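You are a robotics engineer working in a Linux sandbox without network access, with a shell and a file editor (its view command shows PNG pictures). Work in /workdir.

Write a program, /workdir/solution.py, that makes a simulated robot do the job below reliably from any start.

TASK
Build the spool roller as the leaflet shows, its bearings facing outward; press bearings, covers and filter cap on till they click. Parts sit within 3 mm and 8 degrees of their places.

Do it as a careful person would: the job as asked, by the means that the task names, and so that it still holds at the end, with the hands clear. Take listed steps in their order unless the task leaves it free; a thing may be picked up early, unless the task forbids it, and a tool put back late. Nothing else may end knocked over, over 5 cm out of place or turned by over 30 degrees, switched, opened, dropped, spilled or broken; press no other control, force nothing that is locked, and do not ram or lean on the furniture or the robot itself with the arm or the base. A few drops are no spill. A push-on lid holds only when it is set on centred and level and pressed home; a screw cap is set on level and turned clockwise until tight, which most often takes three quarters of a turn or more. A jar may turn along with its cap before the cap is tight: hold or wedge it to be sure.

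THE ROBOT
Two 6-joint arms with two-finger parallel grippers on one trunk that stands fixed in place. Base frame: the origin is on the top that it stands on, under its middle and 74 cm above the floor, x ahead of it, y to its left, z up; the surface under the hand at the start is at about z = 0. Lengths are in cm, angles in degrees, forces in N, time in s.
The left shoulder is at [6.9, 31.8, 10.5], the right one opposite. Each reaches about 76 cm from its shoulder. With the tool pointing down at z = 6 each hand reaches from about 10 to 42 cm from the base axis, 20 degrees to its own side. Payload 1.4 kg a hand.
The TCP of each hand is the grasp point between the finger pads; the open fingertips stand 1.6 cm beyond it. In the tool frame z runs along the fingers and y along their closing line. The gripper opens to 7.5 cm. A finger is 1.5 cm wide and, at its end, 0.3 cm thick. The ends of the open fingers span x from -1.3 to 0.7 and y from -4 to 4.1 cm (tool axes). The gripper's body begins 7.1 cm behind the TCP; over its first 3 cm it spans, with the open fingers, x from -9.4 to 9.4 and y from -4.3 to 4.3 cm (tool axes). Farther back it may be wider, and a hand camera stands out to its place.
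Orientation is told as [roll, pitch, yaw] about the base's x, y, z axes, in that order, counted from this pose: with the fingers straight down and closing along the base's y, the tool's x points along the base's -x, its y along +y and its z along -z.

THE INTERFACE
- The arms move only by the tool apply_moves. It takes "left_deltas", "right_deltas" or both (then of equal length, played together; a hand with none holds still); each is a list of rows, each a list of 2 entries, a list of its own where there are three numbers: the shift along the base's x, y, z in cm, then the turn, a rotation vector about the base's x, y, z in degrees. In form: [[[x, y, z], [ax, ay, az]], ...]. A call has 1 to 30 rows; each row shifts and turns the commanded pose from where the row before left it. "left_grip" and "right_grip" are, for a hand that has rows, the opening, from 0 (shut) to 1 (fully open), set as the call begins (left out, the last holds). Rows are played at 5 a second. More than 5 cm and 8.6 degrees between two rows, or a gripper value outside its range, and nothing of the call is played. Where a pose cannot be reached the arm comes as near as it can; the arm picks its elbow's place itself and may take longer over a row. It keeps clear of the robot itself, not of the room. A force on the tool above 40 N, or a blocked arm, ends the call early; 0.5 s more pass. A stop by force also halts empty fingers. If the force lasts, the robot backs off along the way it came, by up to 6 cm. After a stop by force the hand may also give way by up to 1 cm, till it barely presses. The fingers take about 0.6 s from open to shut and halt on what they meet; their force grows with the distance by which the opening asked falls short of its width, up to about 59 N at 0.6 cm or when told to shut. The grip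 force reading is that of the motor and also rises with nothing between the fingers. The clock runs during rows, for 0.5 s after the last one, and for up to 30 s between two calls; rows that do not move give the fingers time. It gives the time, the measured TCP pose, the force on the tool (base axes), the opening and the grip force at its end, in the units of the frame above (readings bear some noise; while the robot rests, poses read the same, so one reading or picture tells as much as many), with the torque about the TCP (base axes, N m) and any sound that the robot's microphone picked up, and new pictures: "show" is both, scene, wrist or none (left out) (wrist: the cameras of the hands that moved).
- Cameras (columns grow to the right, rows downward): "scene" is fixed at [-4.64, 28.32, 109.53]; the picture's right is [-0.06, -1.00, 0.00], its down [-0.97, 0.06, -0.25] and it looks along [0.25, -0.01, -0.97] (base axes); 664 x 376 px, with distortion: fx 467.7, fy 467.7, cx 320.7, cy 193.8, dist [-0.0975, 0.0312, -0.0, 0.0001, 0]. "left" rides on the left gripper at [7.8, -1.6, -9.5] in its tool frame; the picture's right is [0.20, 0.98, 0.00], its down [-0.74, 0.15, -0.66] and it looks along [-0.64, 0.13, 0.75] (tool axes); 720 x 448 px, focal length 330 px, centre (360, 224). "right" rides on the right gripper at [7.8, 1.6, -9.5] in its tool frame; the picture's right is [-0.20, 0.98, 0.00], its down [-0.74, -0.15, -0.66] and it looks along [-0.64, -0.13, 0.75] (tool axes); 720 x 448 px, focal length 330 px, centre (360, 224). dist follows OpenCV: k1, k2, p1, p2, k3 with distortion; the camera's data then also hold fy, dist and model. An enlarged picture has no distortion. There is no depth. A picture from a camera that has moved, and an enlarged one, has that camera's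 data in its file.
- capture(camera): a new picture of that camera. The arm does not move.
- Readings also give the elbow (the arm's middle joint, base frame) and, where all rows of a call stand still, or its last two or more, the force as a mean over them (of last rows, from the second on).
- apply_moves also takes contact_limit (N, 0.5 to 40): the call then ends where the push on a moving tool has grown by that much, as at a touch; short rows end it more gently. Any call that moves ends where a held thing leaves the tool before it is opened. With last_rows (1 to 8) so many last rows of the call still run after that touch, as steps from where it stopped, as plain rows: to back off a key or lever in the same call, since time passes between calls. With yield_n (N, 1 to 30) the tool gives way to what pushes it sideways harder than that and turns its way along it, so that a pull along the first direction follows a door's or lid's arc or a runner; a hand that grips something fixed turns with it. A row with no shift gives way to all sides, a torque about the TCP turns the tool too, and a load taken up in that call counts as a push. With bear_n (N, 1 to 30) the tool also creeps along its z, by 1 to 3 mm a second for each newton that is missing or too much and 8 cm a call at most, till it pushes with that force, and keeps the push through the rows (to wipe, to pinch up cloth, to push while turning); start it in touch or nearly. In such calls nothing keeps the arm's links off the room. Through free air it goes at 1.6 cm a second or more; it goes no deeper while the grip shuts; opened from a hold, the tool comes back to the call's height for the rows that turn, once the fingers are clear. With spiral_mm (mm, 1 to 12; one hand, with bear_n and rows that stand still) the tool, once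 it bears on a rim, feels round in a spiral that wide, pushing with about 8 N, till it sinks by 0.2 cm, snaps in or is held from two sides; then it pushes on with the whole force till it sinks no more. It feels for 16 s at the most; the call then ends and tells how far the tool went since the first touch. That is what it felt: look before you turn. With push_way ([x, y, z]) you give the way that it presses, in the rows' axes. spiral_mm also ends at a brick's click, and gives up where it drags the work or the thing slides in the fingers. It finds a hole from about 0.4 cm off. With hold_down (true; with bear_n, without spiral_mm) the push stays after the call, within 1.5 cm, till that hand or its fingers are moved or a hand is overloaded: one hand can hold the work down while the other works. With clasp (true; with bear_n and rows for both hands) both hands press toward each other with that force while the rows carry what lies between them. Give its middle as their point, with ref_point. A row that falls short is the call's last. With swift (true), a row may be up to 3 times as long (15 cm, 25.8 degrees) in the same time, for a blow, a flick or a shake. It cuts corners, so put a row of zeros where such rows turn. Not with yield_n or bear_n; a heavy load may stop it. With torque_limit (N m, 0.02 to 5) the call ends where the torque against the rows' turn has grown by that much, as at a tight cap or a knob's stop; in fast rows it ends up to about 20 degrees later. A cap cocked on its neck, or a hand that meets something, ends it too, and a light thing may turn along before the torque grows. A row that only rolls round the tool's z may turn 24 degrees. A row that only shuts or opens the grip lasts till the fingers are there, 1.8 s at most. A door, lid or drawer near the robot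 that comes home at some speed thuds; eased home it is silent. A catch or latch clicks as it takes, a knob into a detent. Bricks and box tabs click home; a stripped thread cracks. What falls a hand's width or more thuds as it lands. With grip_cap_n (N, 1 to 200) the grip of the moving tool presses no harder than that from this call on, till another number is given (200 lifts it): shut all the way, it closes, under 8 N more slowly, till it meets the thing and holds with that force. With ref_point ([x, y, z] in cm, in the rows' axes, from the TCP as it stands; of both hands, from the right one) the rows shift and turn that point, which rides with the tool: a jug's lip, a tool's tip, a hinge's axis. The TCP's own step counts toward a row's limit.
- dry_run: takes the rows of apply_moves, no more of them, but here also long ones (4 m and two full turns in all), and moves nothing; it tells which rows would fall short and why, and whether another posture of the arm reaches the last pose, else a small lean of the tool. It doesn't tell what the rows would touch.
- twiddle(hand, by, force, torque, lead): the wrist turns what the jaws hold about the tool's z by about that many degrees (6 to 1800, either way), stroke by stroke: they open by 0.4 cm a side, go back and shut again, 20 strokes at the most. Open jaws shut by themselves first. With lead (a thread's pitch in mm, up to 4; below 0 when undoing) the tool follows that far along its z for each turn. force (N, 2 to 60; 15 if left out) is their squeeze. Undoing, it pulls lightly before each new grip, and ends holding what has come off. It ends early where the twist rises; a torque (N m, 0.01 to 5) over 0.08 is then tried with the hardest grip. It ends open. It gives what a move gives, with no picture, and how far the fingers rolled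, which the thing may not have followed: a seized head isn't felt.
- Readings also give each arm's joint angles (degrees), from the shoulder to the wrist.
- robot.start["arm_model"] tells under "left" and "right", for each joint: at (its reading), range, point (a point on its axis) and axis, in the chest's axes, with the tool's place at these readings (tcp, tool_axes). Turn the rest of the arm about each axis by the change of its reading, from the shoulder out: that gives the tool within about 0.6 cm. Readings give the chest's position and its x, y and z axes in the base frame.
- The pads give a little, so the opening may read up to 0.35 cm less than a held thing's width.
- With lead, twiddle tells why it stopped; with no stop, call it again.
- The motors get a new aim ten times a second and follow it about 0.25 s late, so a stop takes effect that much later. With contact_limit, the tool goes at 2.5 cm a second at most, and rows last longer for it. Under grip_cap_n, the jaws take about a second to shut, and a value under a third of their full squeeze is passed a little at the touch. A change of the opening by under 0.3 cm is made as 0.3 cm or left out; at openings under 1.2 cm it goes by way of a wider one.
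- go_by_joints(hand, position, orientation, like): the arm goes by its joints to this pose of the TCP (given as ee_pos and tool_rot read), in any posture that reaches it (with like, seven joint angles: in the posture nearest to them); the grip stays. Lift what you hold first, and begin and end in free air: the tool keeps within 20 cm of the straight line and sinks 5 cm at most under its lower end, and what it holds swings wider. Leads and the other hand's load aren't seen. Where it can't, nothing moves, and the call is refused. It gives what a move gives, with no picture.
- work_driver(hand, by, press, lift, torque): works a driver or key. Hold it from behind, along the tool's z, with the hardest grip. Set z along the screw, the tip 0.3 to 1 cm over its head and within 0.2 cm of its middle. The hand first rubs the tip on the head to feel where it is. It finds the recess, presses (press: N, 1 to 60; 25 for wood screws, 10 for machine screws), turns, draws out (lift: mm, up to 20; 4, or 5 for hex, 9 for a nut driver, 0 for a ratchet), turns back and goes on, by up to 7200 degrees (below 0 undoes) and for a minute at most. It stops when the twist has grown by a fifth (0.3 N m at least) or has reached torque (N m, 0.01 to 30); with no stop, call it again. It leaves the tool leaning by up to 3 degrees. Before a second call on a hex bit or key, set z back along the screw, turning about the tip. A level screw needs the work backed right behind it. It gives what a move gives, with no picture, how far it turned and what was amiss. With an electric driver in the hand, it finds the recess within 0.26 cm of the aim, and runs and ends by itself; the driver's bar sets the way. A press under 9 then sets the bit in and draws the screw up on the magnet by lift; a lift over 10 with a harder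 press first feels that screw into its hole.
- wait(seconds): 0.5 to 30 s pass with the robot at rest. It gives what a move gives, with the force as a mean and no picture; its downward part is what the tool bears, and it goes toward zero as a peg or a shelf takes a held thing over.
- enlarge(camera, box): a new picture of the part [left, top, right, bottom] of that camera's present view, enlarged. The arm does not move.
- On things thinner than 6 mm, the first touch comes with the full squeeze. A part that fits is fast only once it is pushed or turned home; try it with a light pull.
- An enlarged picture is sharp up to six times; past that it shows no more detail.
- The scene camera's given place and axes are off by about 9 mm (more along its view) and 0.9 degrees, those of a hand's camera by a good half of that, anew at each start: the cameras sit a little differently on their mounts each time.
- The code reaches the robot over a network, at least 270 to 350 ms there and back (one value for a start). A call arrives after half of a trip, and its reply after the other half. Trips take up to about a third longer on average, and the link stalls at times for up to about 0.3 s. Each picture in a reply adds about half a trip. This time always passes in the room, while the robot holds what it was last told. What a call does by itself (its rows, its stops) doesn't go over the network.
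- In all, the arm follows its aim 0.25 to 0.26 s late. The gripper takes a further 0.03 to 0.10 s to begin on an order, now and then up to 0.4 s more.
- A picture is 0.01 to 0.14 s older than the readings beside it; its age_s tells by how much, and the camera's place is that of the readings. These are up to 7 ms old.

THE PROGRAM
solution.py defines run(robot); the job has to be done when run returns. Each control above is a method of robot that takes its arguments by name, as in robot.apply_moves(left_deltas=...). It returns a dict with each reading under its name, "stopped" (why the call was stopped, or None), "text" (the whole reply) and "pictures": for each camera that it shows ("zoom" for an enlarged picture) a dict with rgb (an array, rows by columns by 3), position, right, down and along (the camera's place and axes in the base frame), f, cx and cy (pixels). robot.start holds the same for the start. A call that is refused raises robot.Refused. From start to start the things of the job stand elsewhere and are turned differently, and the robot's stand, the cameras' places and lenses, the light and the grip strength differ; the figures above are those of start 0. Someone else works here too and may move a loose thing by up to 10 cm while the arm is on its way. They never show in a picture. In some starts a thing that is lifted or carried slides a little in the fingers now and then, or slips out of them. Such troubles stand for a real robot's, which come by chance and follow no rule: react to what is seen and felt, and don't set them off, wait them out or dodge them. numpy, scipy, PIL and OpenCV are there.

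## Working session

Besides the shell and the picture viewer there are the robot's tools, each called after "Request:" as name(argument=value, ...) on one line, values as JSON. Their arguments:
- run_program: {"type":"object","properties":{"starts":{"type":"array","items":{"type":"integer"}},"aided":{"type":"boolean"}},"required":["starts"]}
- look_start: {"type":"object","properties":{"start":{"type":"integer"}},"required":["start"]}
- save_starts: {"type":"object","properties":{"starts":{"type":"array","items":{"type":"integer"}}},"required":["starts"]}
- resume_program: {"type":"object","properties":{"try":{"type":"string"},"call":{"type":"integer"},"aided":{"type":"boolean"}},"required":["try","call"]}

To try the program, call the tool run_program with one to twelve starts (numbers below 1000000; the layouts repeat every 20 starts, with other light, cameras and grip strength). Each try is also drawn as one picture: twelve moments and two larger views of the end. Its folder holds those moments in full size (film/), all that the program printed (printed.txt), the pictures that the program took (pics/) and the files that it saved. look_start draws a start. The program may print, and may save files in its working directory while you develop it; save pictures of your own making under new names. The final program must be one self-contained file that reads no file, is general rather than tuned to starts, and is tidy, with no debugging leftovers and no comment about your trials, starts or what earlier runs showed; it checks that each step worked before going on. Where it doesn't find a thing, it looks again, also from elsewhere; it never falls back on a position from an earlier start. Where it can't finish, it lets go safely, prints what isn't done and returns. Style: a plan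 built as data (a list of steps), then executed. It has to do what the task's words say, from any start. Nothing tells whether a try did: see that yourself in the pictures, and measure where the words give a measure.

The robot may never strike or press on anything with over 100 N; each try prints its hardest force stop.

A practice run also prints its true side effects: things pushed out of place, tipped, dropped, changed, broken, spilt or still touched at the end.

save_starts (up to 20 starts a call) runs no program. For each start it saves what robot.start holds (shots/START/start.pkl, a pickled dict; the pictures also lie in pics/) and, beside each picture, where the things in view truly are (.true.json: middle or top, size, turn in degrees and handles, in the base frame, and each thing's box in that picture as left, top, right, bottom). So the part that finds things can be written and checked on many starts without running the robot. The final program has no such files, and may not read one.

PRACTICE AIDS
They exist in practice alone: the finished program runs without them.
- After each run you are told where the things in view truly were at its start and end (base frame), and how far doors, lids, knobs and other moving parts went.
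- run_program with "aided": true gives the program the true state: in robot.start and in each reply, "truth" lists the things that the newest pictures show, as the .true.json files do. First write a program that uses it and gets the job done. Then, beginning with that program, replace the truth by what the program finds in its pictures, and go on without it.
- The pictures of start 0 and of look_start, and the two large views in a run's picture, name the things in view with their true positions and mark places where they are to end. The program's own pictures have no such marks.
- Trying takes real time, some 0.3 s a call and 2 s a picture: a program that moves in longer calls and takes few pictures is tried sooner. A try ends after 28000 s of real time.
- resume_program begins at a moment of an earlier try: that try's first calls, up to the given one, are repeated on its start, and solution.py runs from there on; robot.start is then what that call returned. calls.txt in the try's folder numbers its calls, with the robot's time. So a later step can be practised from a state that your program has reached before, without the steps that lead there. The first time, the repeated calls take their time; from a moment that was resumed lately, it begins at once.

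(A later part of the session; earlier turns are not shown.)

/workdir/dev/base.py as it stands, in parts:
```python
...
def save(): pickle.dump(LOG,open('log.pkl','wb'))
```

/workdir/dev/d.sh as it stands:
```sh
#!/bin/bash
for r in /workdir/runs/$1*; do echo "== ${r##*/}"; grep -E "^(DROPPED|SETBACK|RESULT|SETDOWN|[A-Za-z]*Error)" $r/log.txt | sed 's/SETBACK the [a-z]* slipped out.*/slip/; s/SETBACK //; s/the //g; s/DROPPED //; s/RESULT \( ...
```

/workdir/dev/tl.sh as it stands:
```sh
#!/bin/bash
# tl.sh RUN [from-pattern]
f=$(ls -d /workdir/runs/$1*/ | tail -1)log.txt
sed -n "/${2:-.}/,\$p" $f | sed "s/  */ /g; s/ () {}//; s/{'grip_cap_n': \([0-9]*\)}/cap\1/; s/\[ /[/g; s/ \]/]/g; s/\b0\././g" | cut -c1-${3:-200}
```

Request:
run_program(starts=[30,31,33,34,37,38], aided=true)

```text
start 30: the program ran to its end; ended at 463 s after 214 calls; force stops 0; side effects: none; picture: runs/026_start30/film.png
truly, at the start (base frame, cm): roller cheek middle [26.0, 37.5, 2.6], turned -90.0 degrees; roller cheek middle [35.9, 40.7, 2.5], turned 103.0 degrees; filter cup middle [36.8, 50.0, 2.2], turned -90.0 degrees; felt plug middle [38.8, 24.0, 1.3], turned 116.0 degrees; skate bearing middle [24.3, -1.0, 2.0], turned -90.0 degrees; skate bearing middle [24.3, -6.7, 2.0], turned -90.0 degrees; bearing cover middle [40.2, -14.5, 1.5], turned -21.0 degrees; skate bearing middle [24.3, -12.4, 2.0], turned -90.0 degrees; skate bearing middle [24.3, -18.1, 2.0], turned -90.0 degrees; bearing cover middle [34.8, -21.3, 1.5], turned -1.0 degrees; filter cap middle [19.9, 44.4, 1.7], turned -179.0 degrees; blue shorts middle [43.9, -37.2, 3.2], its own corners (two of the hem, then the upper outer ends) [[39.9, -42.0, 0.1], [50.9, -40.1, 0.1], [52.6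, -42.3, 2.6], [39.6, -46.3, 0.5]], the middle of its top edge [52.4, -38.0, 4.5], 19% lying open; roller leaflet middle [55.4, 27.5, 13.3], turned -91.0 degrees; cheek board middle [30.8, 41.5, 0.8], turned -90.0 degrees; roller base middle [28.8, 16.0, 2.3], turned -90.0 degrees; bearing board middle [30.8, -9.5, 1.0], turned -90.0 degrees
truly, at the end (base frame, cm): roller cheek middle [13.9, -7.2, 2.5], turned -98.0 degrees; roller cheek middle [25.7, 18.8, 3.5], turned -90.0 degrees; filter cup middle [36.8, 50.0, 2.2], turned -90.0 degrees; felt plug middle [38.8, 24.0, 1.3], turned 116.0 degrees; skate bearing middle [24.3, -1.0, 2.0], turned -90.0 degrees; skate bearing middle [24.3, -6.7, 2.0], turned -90.0 degrees; bearing cover middle [40.2, -14.5, 1.5], turned -21.0 degrees; skate bearing middle [24.3, -12.4, 2.0], turned -90.0 degrees; skate bearing middle [24.3, -18.1, 2.0], turned -90.0 degrees; bearing cover middle [34.8, -21.3, 1.5], turned -1.0 degrees; filter cap middle [19.9, 44.4, 1.7], turned -179.0 degrees; cheek board middle [30.8, 41.5, 0.8], turned -90.0 degrees; bearing board middle [30.8, -9.5, 1.0], turned -90.0 degrees; roller base middle [28.8, 16.0, 2.3], turned -90.0 degrees; blue shorts middle [43.9, -37.2, 3.2], its own corners (two of the hem, then the upper outer ends) [[39.9, -42.0, 0.1], [50.9, -40.1, 0.1], [52.6, -42.3, 2.6], [39.6, -46.3, 0.5]], the middle of its top edge [52.4, -38.0, 4.5], 19% lying open; roller leaflet middle [55.4, 27.5, 13.3], turned -91.0 degrees

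start 31: the program ran to its end; ended at 2109 s after 1290 calls; force stops 0; side effects: none; picture: runs/026_start31/film.png
truly, at the start (base frame, cm): roller cheek middle [22.9, 37.3, 2.2], turned -170.0 degrees; roller cheek middle [41.3, 35.9, 1.7], turned 105.0 degrees; filter cup middle [34.9, 51.9, 2.2], turned -124.0 degrees; felt plug middle [26.6, 45.8, 2.1], turned 30.0 degrees; skate bearing middle [24.3, -1.0, 2.0], turned -90.0 degrees; skate bearing middle [24.3, -6.7, 2.0], turned -90.0 degrees; bearing cover middle [37.5, -4.0, 2.3], turned 176.0 degrees; skate bearing middle [24.3, -12.4, 2.0], turned -90.0 degrees; skate bearing middle [24.3, -18.1, 2.0], turned -90.0 degrees; bearing cover middle [41.6, -14.7, 1.3], turned -114.0 degrees; filter cap middle [24.6, 50.0, 2.0], turned -90.0 degrees; blue shorts middle [43.9, -37.2, 3.2], its own corners (two of the hem, then the upper outer ends) [[39.9, -42.0, 0.1], [50.9, -40.1, 0.1], [52.6, -42.3, 2.6], [39.6, -46.3, 0.5]], the middle of its top edge [52.4, -38.0, 4.5], 19% lying open; bearing board middle [30.8, -9.5, 1.0], turned -90.0 degrees; yellow t-shirt middle [42.9, 67.6, 3.5], its own corners (two of the hem, then the upper outer ends) [[36.9, 65.2, 0.1], [42.0, 69.9, 0.1], [53.5, 66.5, 0.1], [45.4, 63.7, 0.1]], the middle of its top edge [44.5, 65.5, 7.7], 17% lying open; cheek board middle [30.8, 41.5, 0.8], turned -90.0 degrees
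truly, at the end (base frame, cm): roller cheek middle [25.6, 18.8, 3.4], turned -90.0 degrees; roller cheek middle [31.9, 18.7, 3.5], turned 90.0 degrees; skate bearing middle [13.8, 6.8, 1.1], turned -80.0 degrees; skate bearing middle [25.4, 14.3, 4.1], turned -92.0 degrees; bearing cover middle [37.6, -4.0, 2.3], turned 176.0 degrees; skate bearing middle [24.4, -12.4, 2.0], turned -90.0 degrees; skate bearing middle [24.3, -18.1, 2.0], turned -90.0 degrees; bearing cover middle [41.7, -14.7, 1.3], turned -114.0 degrees; cheek board middle [30.8, 41.5, 0.8], turned -90.0 degrees; bearing board middle [30.9, -9.5, 1.0], turned -90.0 degrees; roller base middle [28.7, 16.0, 2.3], turned -90.0 degrees; blue shorts middle [43.9, -37.2, 3.2], its own corners (two of the hem, then the upper outer ends) [[39.9, -42.0, 0.1], [50.9, -40.1, 0.1], [52.6, -42.3, 2.6], [39.6, -46.3, 0.5]], the middle of its top edge [52.4, -38.0, 4.5], 19% lying open; roller leaflet middle [57.9, 22.9, 13.3], turned -88.0 degrees; yellow t-shirt middle [42.9, 67.6, 3.5], its own corners (two of the hem, then the upper outer ends) [[36.9, 65.2, 0.1], [42.0, 69.9, 0.1], [53.5, 66.5, 0.1], [45.4, 63.7, 0.1]], the middle of its top edge [44.5, 65.5, 7.7], 17% lying open

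start 33: the program ran to its end; ended at 2583 s after 1453 calls; force stops 1, the hardest at 45 N; side effects: none; picture: runs/026_start33/film.png
truly, at the start (base frame, cm): roller cheek middle [28.2, 34.6, 2.5], turned 81.0 degrees; roller cheek middle [42.1, 50.2, 1.6], turned 102.0 degrees; filter cup middle [33.2, 56.2, 1.4], turned 38.0 degrees; felt plug middle [21.1, 48.5, 2.1], turned -76.0 degrees; skate bearing middle [24.3, -1.0, 2.0], turned -90.0 degrees; skate bearing middle [24.3, -6.7, 2.0], turned -90.0 degrees; bearing cover middle [31.0, -6.5, 2.3], turned -90.0 degrees; skate bearing middle [24.3, -12.4, 2.0], turned -90.0 degrees; skate bearing middle [24.3, -18.1, 2.0], turned -90.0 degrees; bearing cover middle [41.3, -4.4, 1.4], turned -52.0 degrees; filter cap middle [19.7, 43.8, 1.7], turned 52.0 degrees; blue shorts middle [43.9, -37.2, 3.2], its own corners (two of the hem, then the upper outer ends) [[39.9, -42.0, 0.1], [50.9, -40.1, 0.1], [52.6, -42.3, 2.6], [39.6, -46.3, 0.5]], the middle of its top edge [52.4, -38.0, 4.5], 19% lying open; cheek board middle [30.8, 41.5, 0.8], turned -90.0 degrees; yellow t-shirt middle [42.9, 67.6, 3.5], its own corners (two of the hem, then the upper outer ends) [[36.9, 65.2, 0.1], [42.0, 69.9, 0.1], [53.5, 66.5, 0.1], [45.4, 63.7, 0.1]], the middle of its top edge [44.5, 65.5, 7.7], 17% lying open; bearing board middle [30.8, -9.5, 1.0], turned -90.0 degrees
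truly, at the end (base frame, cm): roller cheek middle [25.9, 18.9, 3.4], turned -91.0 degrees; roller cheek middle [32.2, 18.8, 3.4], turned 89.0 degrees; filter cup middle [28.9, 9.1, 5.0], turned -90.0 degrees; skate bearing middle [25.8, 14.4, 4.2], turned -96.0 degrees; skate bearing middle [25.9, 23.4, 4.2], turned -88.0 degrees; bearing cover middle [33.3, 18.8, 4.1], turned -91.0 degrees; skate bearing middle [32.3, 14.3, 4.2], turned 91.0 degrees; skate bearing middle [32.4, 23.3, 4.2], turned -89.0 degrees; bearing cover middle [24.8, 18.9, 4.1], turned 89.0 degrees; filter cap middle [28.9, 9.1, 6.9], turned 5.0 degrees; cheek board middle [30.8, 41.5, 0.8], turned -90.0 degrees; bearing board middle [30.8, -9.5, 1.0], turned -90.0 degrees; roller base middle [29.0, 16.1, 2.3], turned -91.0 degrees; blue shorts middle [43.9, -37.2, 3.2], its own corners (two of the hem, then the upper outer ends) [[39.9, -42.0, 0.1], [50.9, -40.1, 0.1], [52.6, -42.3, 2.6], [39.6, -46.3, 0.5]], the middle of its top edge [52.4, -38.0, 4.5], 19% lying open; roller leaflet middle [59.6, 24.8, 13.3], turned -86.0 degrees; yellow t-shirt middle [42.9, 67.5, 3.3], its own corners (two of the hem, then the upper outer ends) [[36.9, 65.2, 0.1], [42.0, 69.9, 0.1], [53.5, 66.5, 0.2], [45.4, 63.7, 0.1]], the middle of its top edge [44.1, 64.5, 7.0], 17% lying open

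start 34: the program ran to its end; ended at 1746 s after 982 calls; force stops 0; side effects: none; picture: runs/026_start34/film.png
truly, at the start (base frame, cm): roller cheek middle [21.2, 45.6, 1.7], turned -147.0 degrees; roller cheek middle [33.5, 44.8, 2.2], turned -103.0 degrees; filter cup middle [37.4, 57.0, 2.2], turned -101.0 degrees; felt plug middle [30.3, 59.3, 2.1], turned -162.0 degrees; skate bearing middle [24.5, 8.0, 2.0], turned -92.0 degrees; skate bearing middle [24.3, 2.3, 2.0], turned -92.0 degrees; bearing cover middle [35.3, -8.6, 1.5], turned -2.0 degrees; skate bearing middle [24.1, -3.4, 2.0], turned -92.0 degrees; skate bearing middle [23.9, -9.1, 2.0], turned -92.0 degrees; bearing cover middle [39.2, 12.0, 1.4], turned -101.0 degrees; filter cap middle [22.3, 56.5, 2.0], turned -31.0 degrees; blue shorts middle [43.9, -27.2, 3.2], its own corners (two of the hem, then the upper outer ends) [[39.9, -32.0, 0.1], [50.9, -30.1, 0.1], [52.6, -32.3, 2.6], [39.6, -36.3, 0.5]], the middle of its top edge [52.4, -28.0, 4.5], 19% lying open; cheek board middle [32.0, 51.9, 0.8], turned -86.0 degrees; yellow t-shirt middle [42.9, 77.6, 3.5], its own corners (two of the hem, then the upper outer ends) [[36.9, 75.2, 0.1], [42.0, 79.9, 0.1], [53.5, 76.5, 0.1], [45.4, 73.7, 0.1]], the middle of its top edge [44.5, 75.5, 7.7], 17% lying open; bearing board middle [30.7, -0.7, 1.0], turned -92.0 degrees; roller base middle [28.8, 26.0, 2.3], turned -90.0 degrees
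truly, at the end (base frame, cm): roller cheek middle [25.5, 28.8, 3.4], turned -89.0 degrees; roller cheek middle [31.8, 28.9, 3.4], turned 91.0 degrees; filter cup middle [37.4, 57.0, 2.2], turned -101.0 degrees; felt plug middle [30.3, 59.3, 2.1], turned -162.0 degrees; skate bearing middle [32.0, 24.4, 4.2], turned -89.0 degrees; skate bearing middle [36.7, 27.1, 1.1], turned 79.0 degrees; bearing cover middle [8.5, 15.3, 0.9], turned 20.0 degrees; skate bearing middle [25.5, 24.3, 4.2], turned -97.0 degrees; skate bearing middle [25.4, 33.3, 4.2], turned -82.0 degrees; bearing cover middle [24.4, 28.8, 4.1], turned -89.0 degrees; filter cap middle [22.3, 56.5, 2.0], turned -31.0 degrees; roller base middle [28.7, 26.0, 2.3], turned -89.0 degrees; cheek board middle [32.0, 51.9, 0.8], turned -86.0 degrees; blue shorts middle [43.9, -27.2, 3.2], its own corners (two of the hem, then the upper outer ends) [[39.9, -32.0, 0.1], [50.9, -30.1, 0.1], [52.6, -32.3, 2.6], [39.6, -36.3, 0.5]], the middle of its top edge [52.4, -28.0, 4.5], 19% lying open; bearing board middle [30.8, -0.8, 1.0], turned -92.0 degrees; roller leaflet middle [60.0, 27.8, 13.3], turned -88.0 degrees

start 37: the program ran to its end; ended at 1016 s after 454 calls; force stops 0; side effects: none; picture: runs/026_start37/film.png
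truly, at the start (base frame, cm): roller cheek middle [21.2, 44.0, 2.0], turned -171.0 degrees; roller cheek middle [41.8, 40.0, 1.7], turned 47.0 degrees; filter cup middle [39.7, 59.8, 2.2], turned -141.0 degrees; felt plug middle [21.6, 51.4, 2.1], turned 32.0 degrees; bearing cover middle [42.4, 10.8, 1.2], turned 118.0 degrees; filter cap middle [33.1, 65.0, 1.7], turned 47.0 degrees; blue shorts middle [43.9, -27.2, 3.2], its own corners (two of the hem, then the upper outer ends) [[39.9, -32.0, 0.1], [50.9, -30.1, 0.1], [52.6, -32.3, 2.6], [39.6, -36.3, 0.5]], the middle of its top edge [52.4, -28.0, 4.5], 19% lying open; roller base middle [28.8, 26.0, 2.3], turned -90.0 degrees; roller leaflet middle [60.5, 24.8, 13.3], turned -89.0 degrees; cheek board middle [30.4, 51.2, 0.8], turned -88.0 degrees; bearing board middle [30.8, 0.5, 1.0], turned -90.0 degrees
truly, at the end (base frame, cm): roller cheek middle [49.1, 2.2, 1.3], turned 102.0 degrees; roller cheek middle [25.7, 28.8, 3.5], turned -90.0 degrees; filter cup middle [39.7, 59.8, 2.2], turned -141.0 degrees; felt plug middle [21.7, 51.4, 2.1], turned 32.0 degrees; skate bearing middle [24.3, 9.0, 2.0], turned -90.0 degrees; skate bearing middle [24.3, 3.3, 2.0], turned -90.0 degrees; bearing cover middle [40.1, -1.5, 1.5], turned -147.0 degrees; skate bearing middle [24.3, -2.4, 2.0], turned -90.0 degrees; skate bearing middle [24.3, -8.1, 2.0], turned -90.0 degrees; bearing cover middle [43.1, 10.7, 0.6], turned 105.0 degrees; filter cap middle [33.1, 64.9, 1.6], turned 47.0 degrees; roller base middle [28.8, 26.0, 2.3], turned -90.0 degrees; cheek board middle [30.5, 51.2, 0.8], turned -88.0 degrees; blue shorts middle [43.9, -27.2, 3.2], its own corners (two of the hem, then the upper outer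 ends) [[39.9, -32.0, 0.1], [50.9, -30.1, 0.1], [52.6, -32.3, 2.6], [39.6, -36.3, 0.5]], the middle of its top edge [52.4, -28.0, 4.5], 19% lying open; bearing board middle [30.8, 0.5, 1.0], turned -90.0 degrees; roller leaflet middle [60.5, 24.7, 13.3], turned -89.0 degrees

start 38: the program ran to its end; ended at 1662 s after 919 calls; force stops 0; side effects: none; picture: runs/026_start38/film.png
truly, at the start (base frame, cm): roller cheek middle [24.3, 35.3, 2.5], turned -136.0 degrees; roller cheek middle [38.7, 30.6, 2.0], turned 79.0 degrees; filter cup middle [29.9, 55.3, 1.4], turned -173.0 degrees; felt plug middle [29.5, 47.0, 2.1], turned -24.0 degrees; skate bearing middle [24.6, 0.3, 2.0], turned -89.0 degrees; skate bearing middle [24.6, -5.4, 2.0], turned -89.0 degrees; bearing cover middle [36.7, -7.6, 2.3], turned 18.0 degrees; skate bearing middle [24.7, -11.1, 2.0], turned -89.0 degrees; skate bearing middle [24.8, -16.8, 2.0], turned -89.0 degrees; bearing cover middle [34.3, -18.6, 1.5], turned -156.0 degrees; filter cap middle [21.1, 49.5, 2.0], turned 123.0 degrees; blue shorts middle [43.9, -37.2, 3.2], its own corners (two of the hem, then the upper outer ends) [[39.9, -42.0, 0.1], [50.9, -40.1, 0.1], [52.6, -42.3, 2.6], [39.6, -46.3, 0.5]], the middle of its top edge [52.4, -38.0, 4.5], 19% lying open; roller leaflet middle [57.1, 24.1, 13.3], turned -81.0 degrees; cheek board middle [30.8, 41.5, 0.8], turned -90.0 degrees; roller base middle [28.8, 16.0, 2.3], turned -90.0 degrees; bearing board middle [31.2, -8.1, 1.0], turned -89.0 degrees
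truly, at the end (base frame, cm):
```

```bash
cd /workdir; dev/d.sh 026
```

```text
== 026_start30
13.9 -7.2 2.5 90 -98.0|OK near cheek
RESULT far cheek False|
== 026_start31
2x left hand fell short|22.4 2.4 2.4 25 -17.0|OK near cheek
cheek could not be gripped as it lay|22.7 -3.4 2.7 18 -3.0|OK far cheek
23.0 -2.6 1.2 0 -81.0|2x right hand does not get to bearing|first near bearing has fallen off|fingers did not close on bearing as they should|first near bearing has fallen off|2x first near bearing does not go in|fingers did not close on bearing as they should|2x first near bearing does not go in|fingers did not close on bearing as they should|2x first near bearing does not go in|RESULT first near bearing False|SETDOWN left|
== 026_start33
23.8 11.7 1.3 157 37.0|OK near cheek
35.8 16.4 1.6 12 76.0|fingers did not close on cheek as they should|OK far cheek
17.2 1.2 0.4 0 -173.0|OK first near bearing
23.0 3.5 0.9 33 106.0|right hand fell short|9x right hand finds no way|2x right hand fell short|OK second near bearing
slip|16.2 6.0 0.7 0 -55.0|2x slip|OK near cover
22.9 -11.4 1.5 23 -104.0|right hand does not get to bearing|OK first far bearing
43.3 18.7 0.4 180 4.0|OK second far bearing
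17.6 3.5 0.7 0 -150.0|OK far cover
32.4 52.5 2.2 60 21.0|OK filter cup
OK felt plug
stopped in row 2 left hand: arm was blocked hand on robot's |33.2 27.5 1.3 161 102.0|right hand finds no way|SETDOWN right|OK filter cap

== 026_start34
17.2 15.6 0.7 153 -43.0|OK near cheek
17.9 0.9 5.5 113 127.0|OK far cheek
26.6 10.0 1.6 154 -1.0|OK first near bearing
21.0 30.0 0.4 0 133.0|OK second near bearing
slip|23.1 3.1 1.6 167 49.0|2x slip|left hand does not get to cover|OK near cover
left hand does not get to bearing|25.7 6.3 1.2 180 56.0|OK first far bearing
36.7 27.1 1.1 90 79.0|RESULT second far bearing False|
== 026_start37
34.1 3.9 2.6 0 -53.0|OK near cheek
47.4 8.0 1.3 6 97.0|13x cheek could not be gripped as it lay|RESULT far cheek False|
== 026_start38
33.5 19.9 2.9 19 23.0|OK near cheek
20.2 -4.9 2.5 14 -8.0|OK far cheek
23.9 -0.6 1.7 36 -96.0|2x right hand does not get to bearing|OK first near bearing
15.9 10.0 0.4 0 125.0|OK second near bearing|      2 |OK near cover|      2 |OK first far bearing
OK second far bearing|      2 |5x cover could not be gripped as it lay|left hand finds no way|RESULT far cover False|
```

```bash
cd /workdir
dev/tl.sh 026_start33 "begin filter cap" 260 | grep -vE "^ (fit|pic|locate)|identify (cup|plug|che|bear|cover)" | sed 's/ err \[[^]]*\]//' | sed '/^DROP /q' | tail -n 14; grep ^TRUE runs/026_start33/log.txt | tail -n 2 | grep -o "('[a-z ]*plug[^)]*)"; dev/tl.sh 026_start33 "begin second near" 260 | grep -vE "^ (fit|pic|locate)|identify (cup|plug|che|cap|cover)" | sed 's/ err \[[^]]*\]//' | sed -n '/^DROPPED/,$p' | grep -v identify| head -22
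```

```text
 follow cap sure .78 at [17.95 46.56 2.44] tilt 22 moved [-1.11 .17 .42 .27 1.99 .88]
 #1321 t2338 l 3 [16.79 46.26 5.67] F [.3 .3 .6] w 4.51 .1 stops so far: 2, the hardest at 45 N
 follow cap sure .79 at [18.04 46.38 2.44] tilt 22 moved [.09 -.18 -. .15 -.12 -.82]
 #1323 t2340 l 4 [17.69 46.38 3.78] F [-.5 -.2 .6] w 4.51 .0 stops so far: 2, the hardest at 45 N
 #1324 t2341 l 2 [17.58 46.32 3.46] F [.1 .2 .] w 4.51 .0 stops so far: 2, the hardest at 45 N
 #1325 t2342 l 2 [17.56 46.32 3.46] F [-.5 .4 -.5] w 4.51 .1 stops so far: 2, the hardest at 45 N
 #1326 t2344 l 2 [17.49 46.26 3.59] F [.9 1. -.1] w 4.51 .0 stops so far: 2, the hardest at 45 N
 follow cap sure .81 at [18.07 46.27 2.49] tilt 22 moved [.03 -.12 .06 .14 -.34 -.15]
 #1328 t2347 l 2 (0,) cap20 [17.47 46.22 3.59] F [.1 . .4] w 3.03 18.8 stops so far: 2, the hardest at 45 N
 #1329 t2349 l 6 [17.48 45.97 7.85] F [-.4 -.6 -1.] w 3.03 18.7 stops so far: 2, the hardest at 45 N
HELD left slip [.14 -. -.01 .16 .31 .18]
===== CHECKPOINT 1330 in hand filter cap
 #1331 t2353 l 14 (None,) {} [30.2 33.51 12.] F [-2.3 -1. -1.6] w 3.03 18.2 stops so far: 2, the hardest at 45 N
DROP cap left [30.29 33.2 10.78]
(' plug', [29.0, 9.2, 6.2], 0, 159.0)
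(' plug', [29.0, 9.1, 6.2], 0, 157.0)
DROPPED [([23.0, 3.5, .9], 33, 106.0)]
SETBACK the bearing slipped out of the right hand
 SETBACK in play the bearing slipped out of the right hand stops so far: 1, the hardest at 45 N
===== CHECKPOINT 436 begin second near bearing
 #437 t752 r 17 (1.5,) {} [23.87 .45 11.14] F [-1.8 -1.2 -.7] w 1.52 .1 stops so far: 1, the hardest at 45 N
ROUTE bearing [('l', 26, 'lying'), ('r', 8, 'mount'), ('l', 17, 'mount')] cpu 3
 #440 t762 r 11 (None,) {} [19.32 -26.85 14.05] F [.8 1.7 1.3] w 1.52 .0 stops so far: 1, the hardest at 45 N
TAKE left bearing lying [23.84 1.1 1.5]
 #441 t767 l 20 (3.6,) {} [23.95 4.49 6.24] F [-.3 .6 -.1] w 3.63 .1 stops so far: 1, the hardest at 45 N
 follow bearing sure .81 at [22.62 1.4 1.7] tilt 34 moved [-1.22 .3 .2 2.5 -1.43 1.59]
 #443 t770 l 4 [22.47 3.36 4.58] F [-.1 .1 -.1] w 3.63 .0 stops so far: 1, the hardest at 45 N
 follow bearing sure .71 at [22.35 1.42 1.81] tilt 36 moved [-.27 .02 .11 -1.76 -1.99 1.16]
 #445 t772 l 4 [22.25 2.32 3.21] F [1.6 2. 7.9] w 3.63 .0 stops so far: 1, the hardest at 45 N
 #446 t773 l 2 [22.23 2.29 3.17] F [-.7 4.7 10.7] w 3.63 .1 stops so far: 1, the hardest at 45 N
 #447 t775 l 2 [22.23 2.3 3.13] F [-1. 5.2 13.5] w 3.59 .1 stops so far: 1, the hardest at 45 N
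 #448 t776 l 2 [22.23 2.3 3.12] F [-.7 5.9 13.3] w 3.59 .2 stops so far: 1, the hardest at 45 N
 follow bearing sure .77 at [22.16 1.54 1.88] tilt 35 moved [-.18 .12 .06 .97 2.3 -1.04]
 #450 t778 l 2 [22.29 2.31 3.1] F [-2.7 5.8 9.6] w 3.63 .0 stops so far: 1, the hardest at 45 N
 #451 t779 l 2 [22.3 2.31 3.09] F [-1.6 5.3 8.9] w 3.63 .1 stops so far: 1, the hardest at 45 N
 #452 t780 l 2 [22.29 2.3 3.1] F [-.2 4.3 10.1] w 3.63 .1 stops so far: 1, the hardest at 45 N
 #453 t782 l 2 [22.29 2.3 3.1] F [-1.5 5.6 9.8] w 3.63 .1 stops so far: 1, the hardest at 45 N
 follow bearing sure .76 at [22.16 1.54 1.8] tilt 35 moved [-. . -.07 .49 .03 .28]
```

```bash
cd /workdir && python3 - <<'E'
from PIL import Image
import numpy as np,glob
fs=sorted(glob.glob('/workdir/runs/026_start38/film/*'))
ims=[np.array(Image.open(f).convert('RGB').resize((640,400))) for f in (fs[7],fs[-1])]
Image.fromarray(np.hstack(ims)).save('/tmp/a.png')
E
dev/tl.sh 026_start38 "begin far cover" 130 | grep -E "^DROP|identify cover|follow|SETB|contact_limit" | sed 's/ err \[[^]]*\]//; s/ moved.*//' | sed -n '/^DROP/,$p' | head -24
```

```text
DROP cover left [44.83 -.57 15.54]
DROPPED []
SETBACK the cover slipped out of the left hand
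 SETBACK in play the cover slipped out of the left hand 
 identify cover sure .91 at [51.92 -6.88 .5] tilt 177
 identify cover sure .91 at [51.88 -7.27 1.09] tilt 175
 identify cover sure .84 at [51.89 -7.2 1.34] tilt 178
SETBACK the cover could not be gripped as it lay
 identify cover sure .92 at [51.89 -7.25 1.17] tilt 176
 identify cover sure .86 at [51.91 -7.2 1.37] tilt 178
SETBACK the cover could not be gripped as it lay
 identify cover sure .94 at [51.77 -7.04 1.] tilt 178
 identify cover sure .90 at [51.76 -7.06 1.02] tilt 177
SETBACK the cover could not be gripped as it lay
 identify cover sure .94 at [51.76 -7.08 1.08] tilt 175
 identify cover sure .85 at [51.77 -7.02 1.32] tilt 178
SETBACK the cover could not be gripped as it lay
 identify cover sure .74 at [48.22 -6.26 1.83] tilt 175
 identify cover sure .73 at [51.8 -7.19 .91] tilt 178
 identify cover sure .91 at [51.78 -7.19 .94] tilt 178
SETBACK the cover could not be gripped as it lay
 identify cover sure .15 at [19.42 87.96 2.04] tilt 172
 identify cover sure .54 at [47.05 -7.38 1.68] tilt 172
 identify cover sure .82 at [51.93 -7.08 .93] tilt 178
```

View /tmp/a.png

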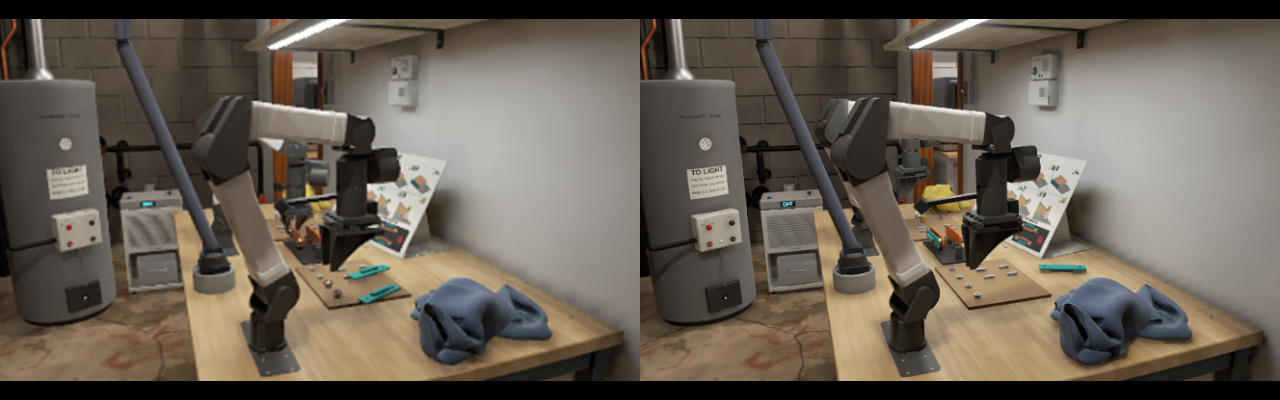

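```bash
cd /workdir; ls; wc src/*.py
```

```text
dev
log.txt
pics
runs
shots
solution.py
src
start0
   81   230  1936 src/10_geom.py
   86   608  4359 src/20_mesh.py
   83   586  4313 src/25_parts.py
   35   233  1676 src/28_plan.py
  368  2592 20417 src/30_vision.py
  163  1088  7423 src/40_arm.py
  134   932  7332 src/45_grasps.py
  170   857  8134 src/50_hand.py
  187  1183 10138 src/60_bench.py
  322  1895 15710 src/70_fetch.py
  188   891  8648 src/80_mount.py
   42   114  1239 src/90_run.py
 1859 11209 91325 total
```

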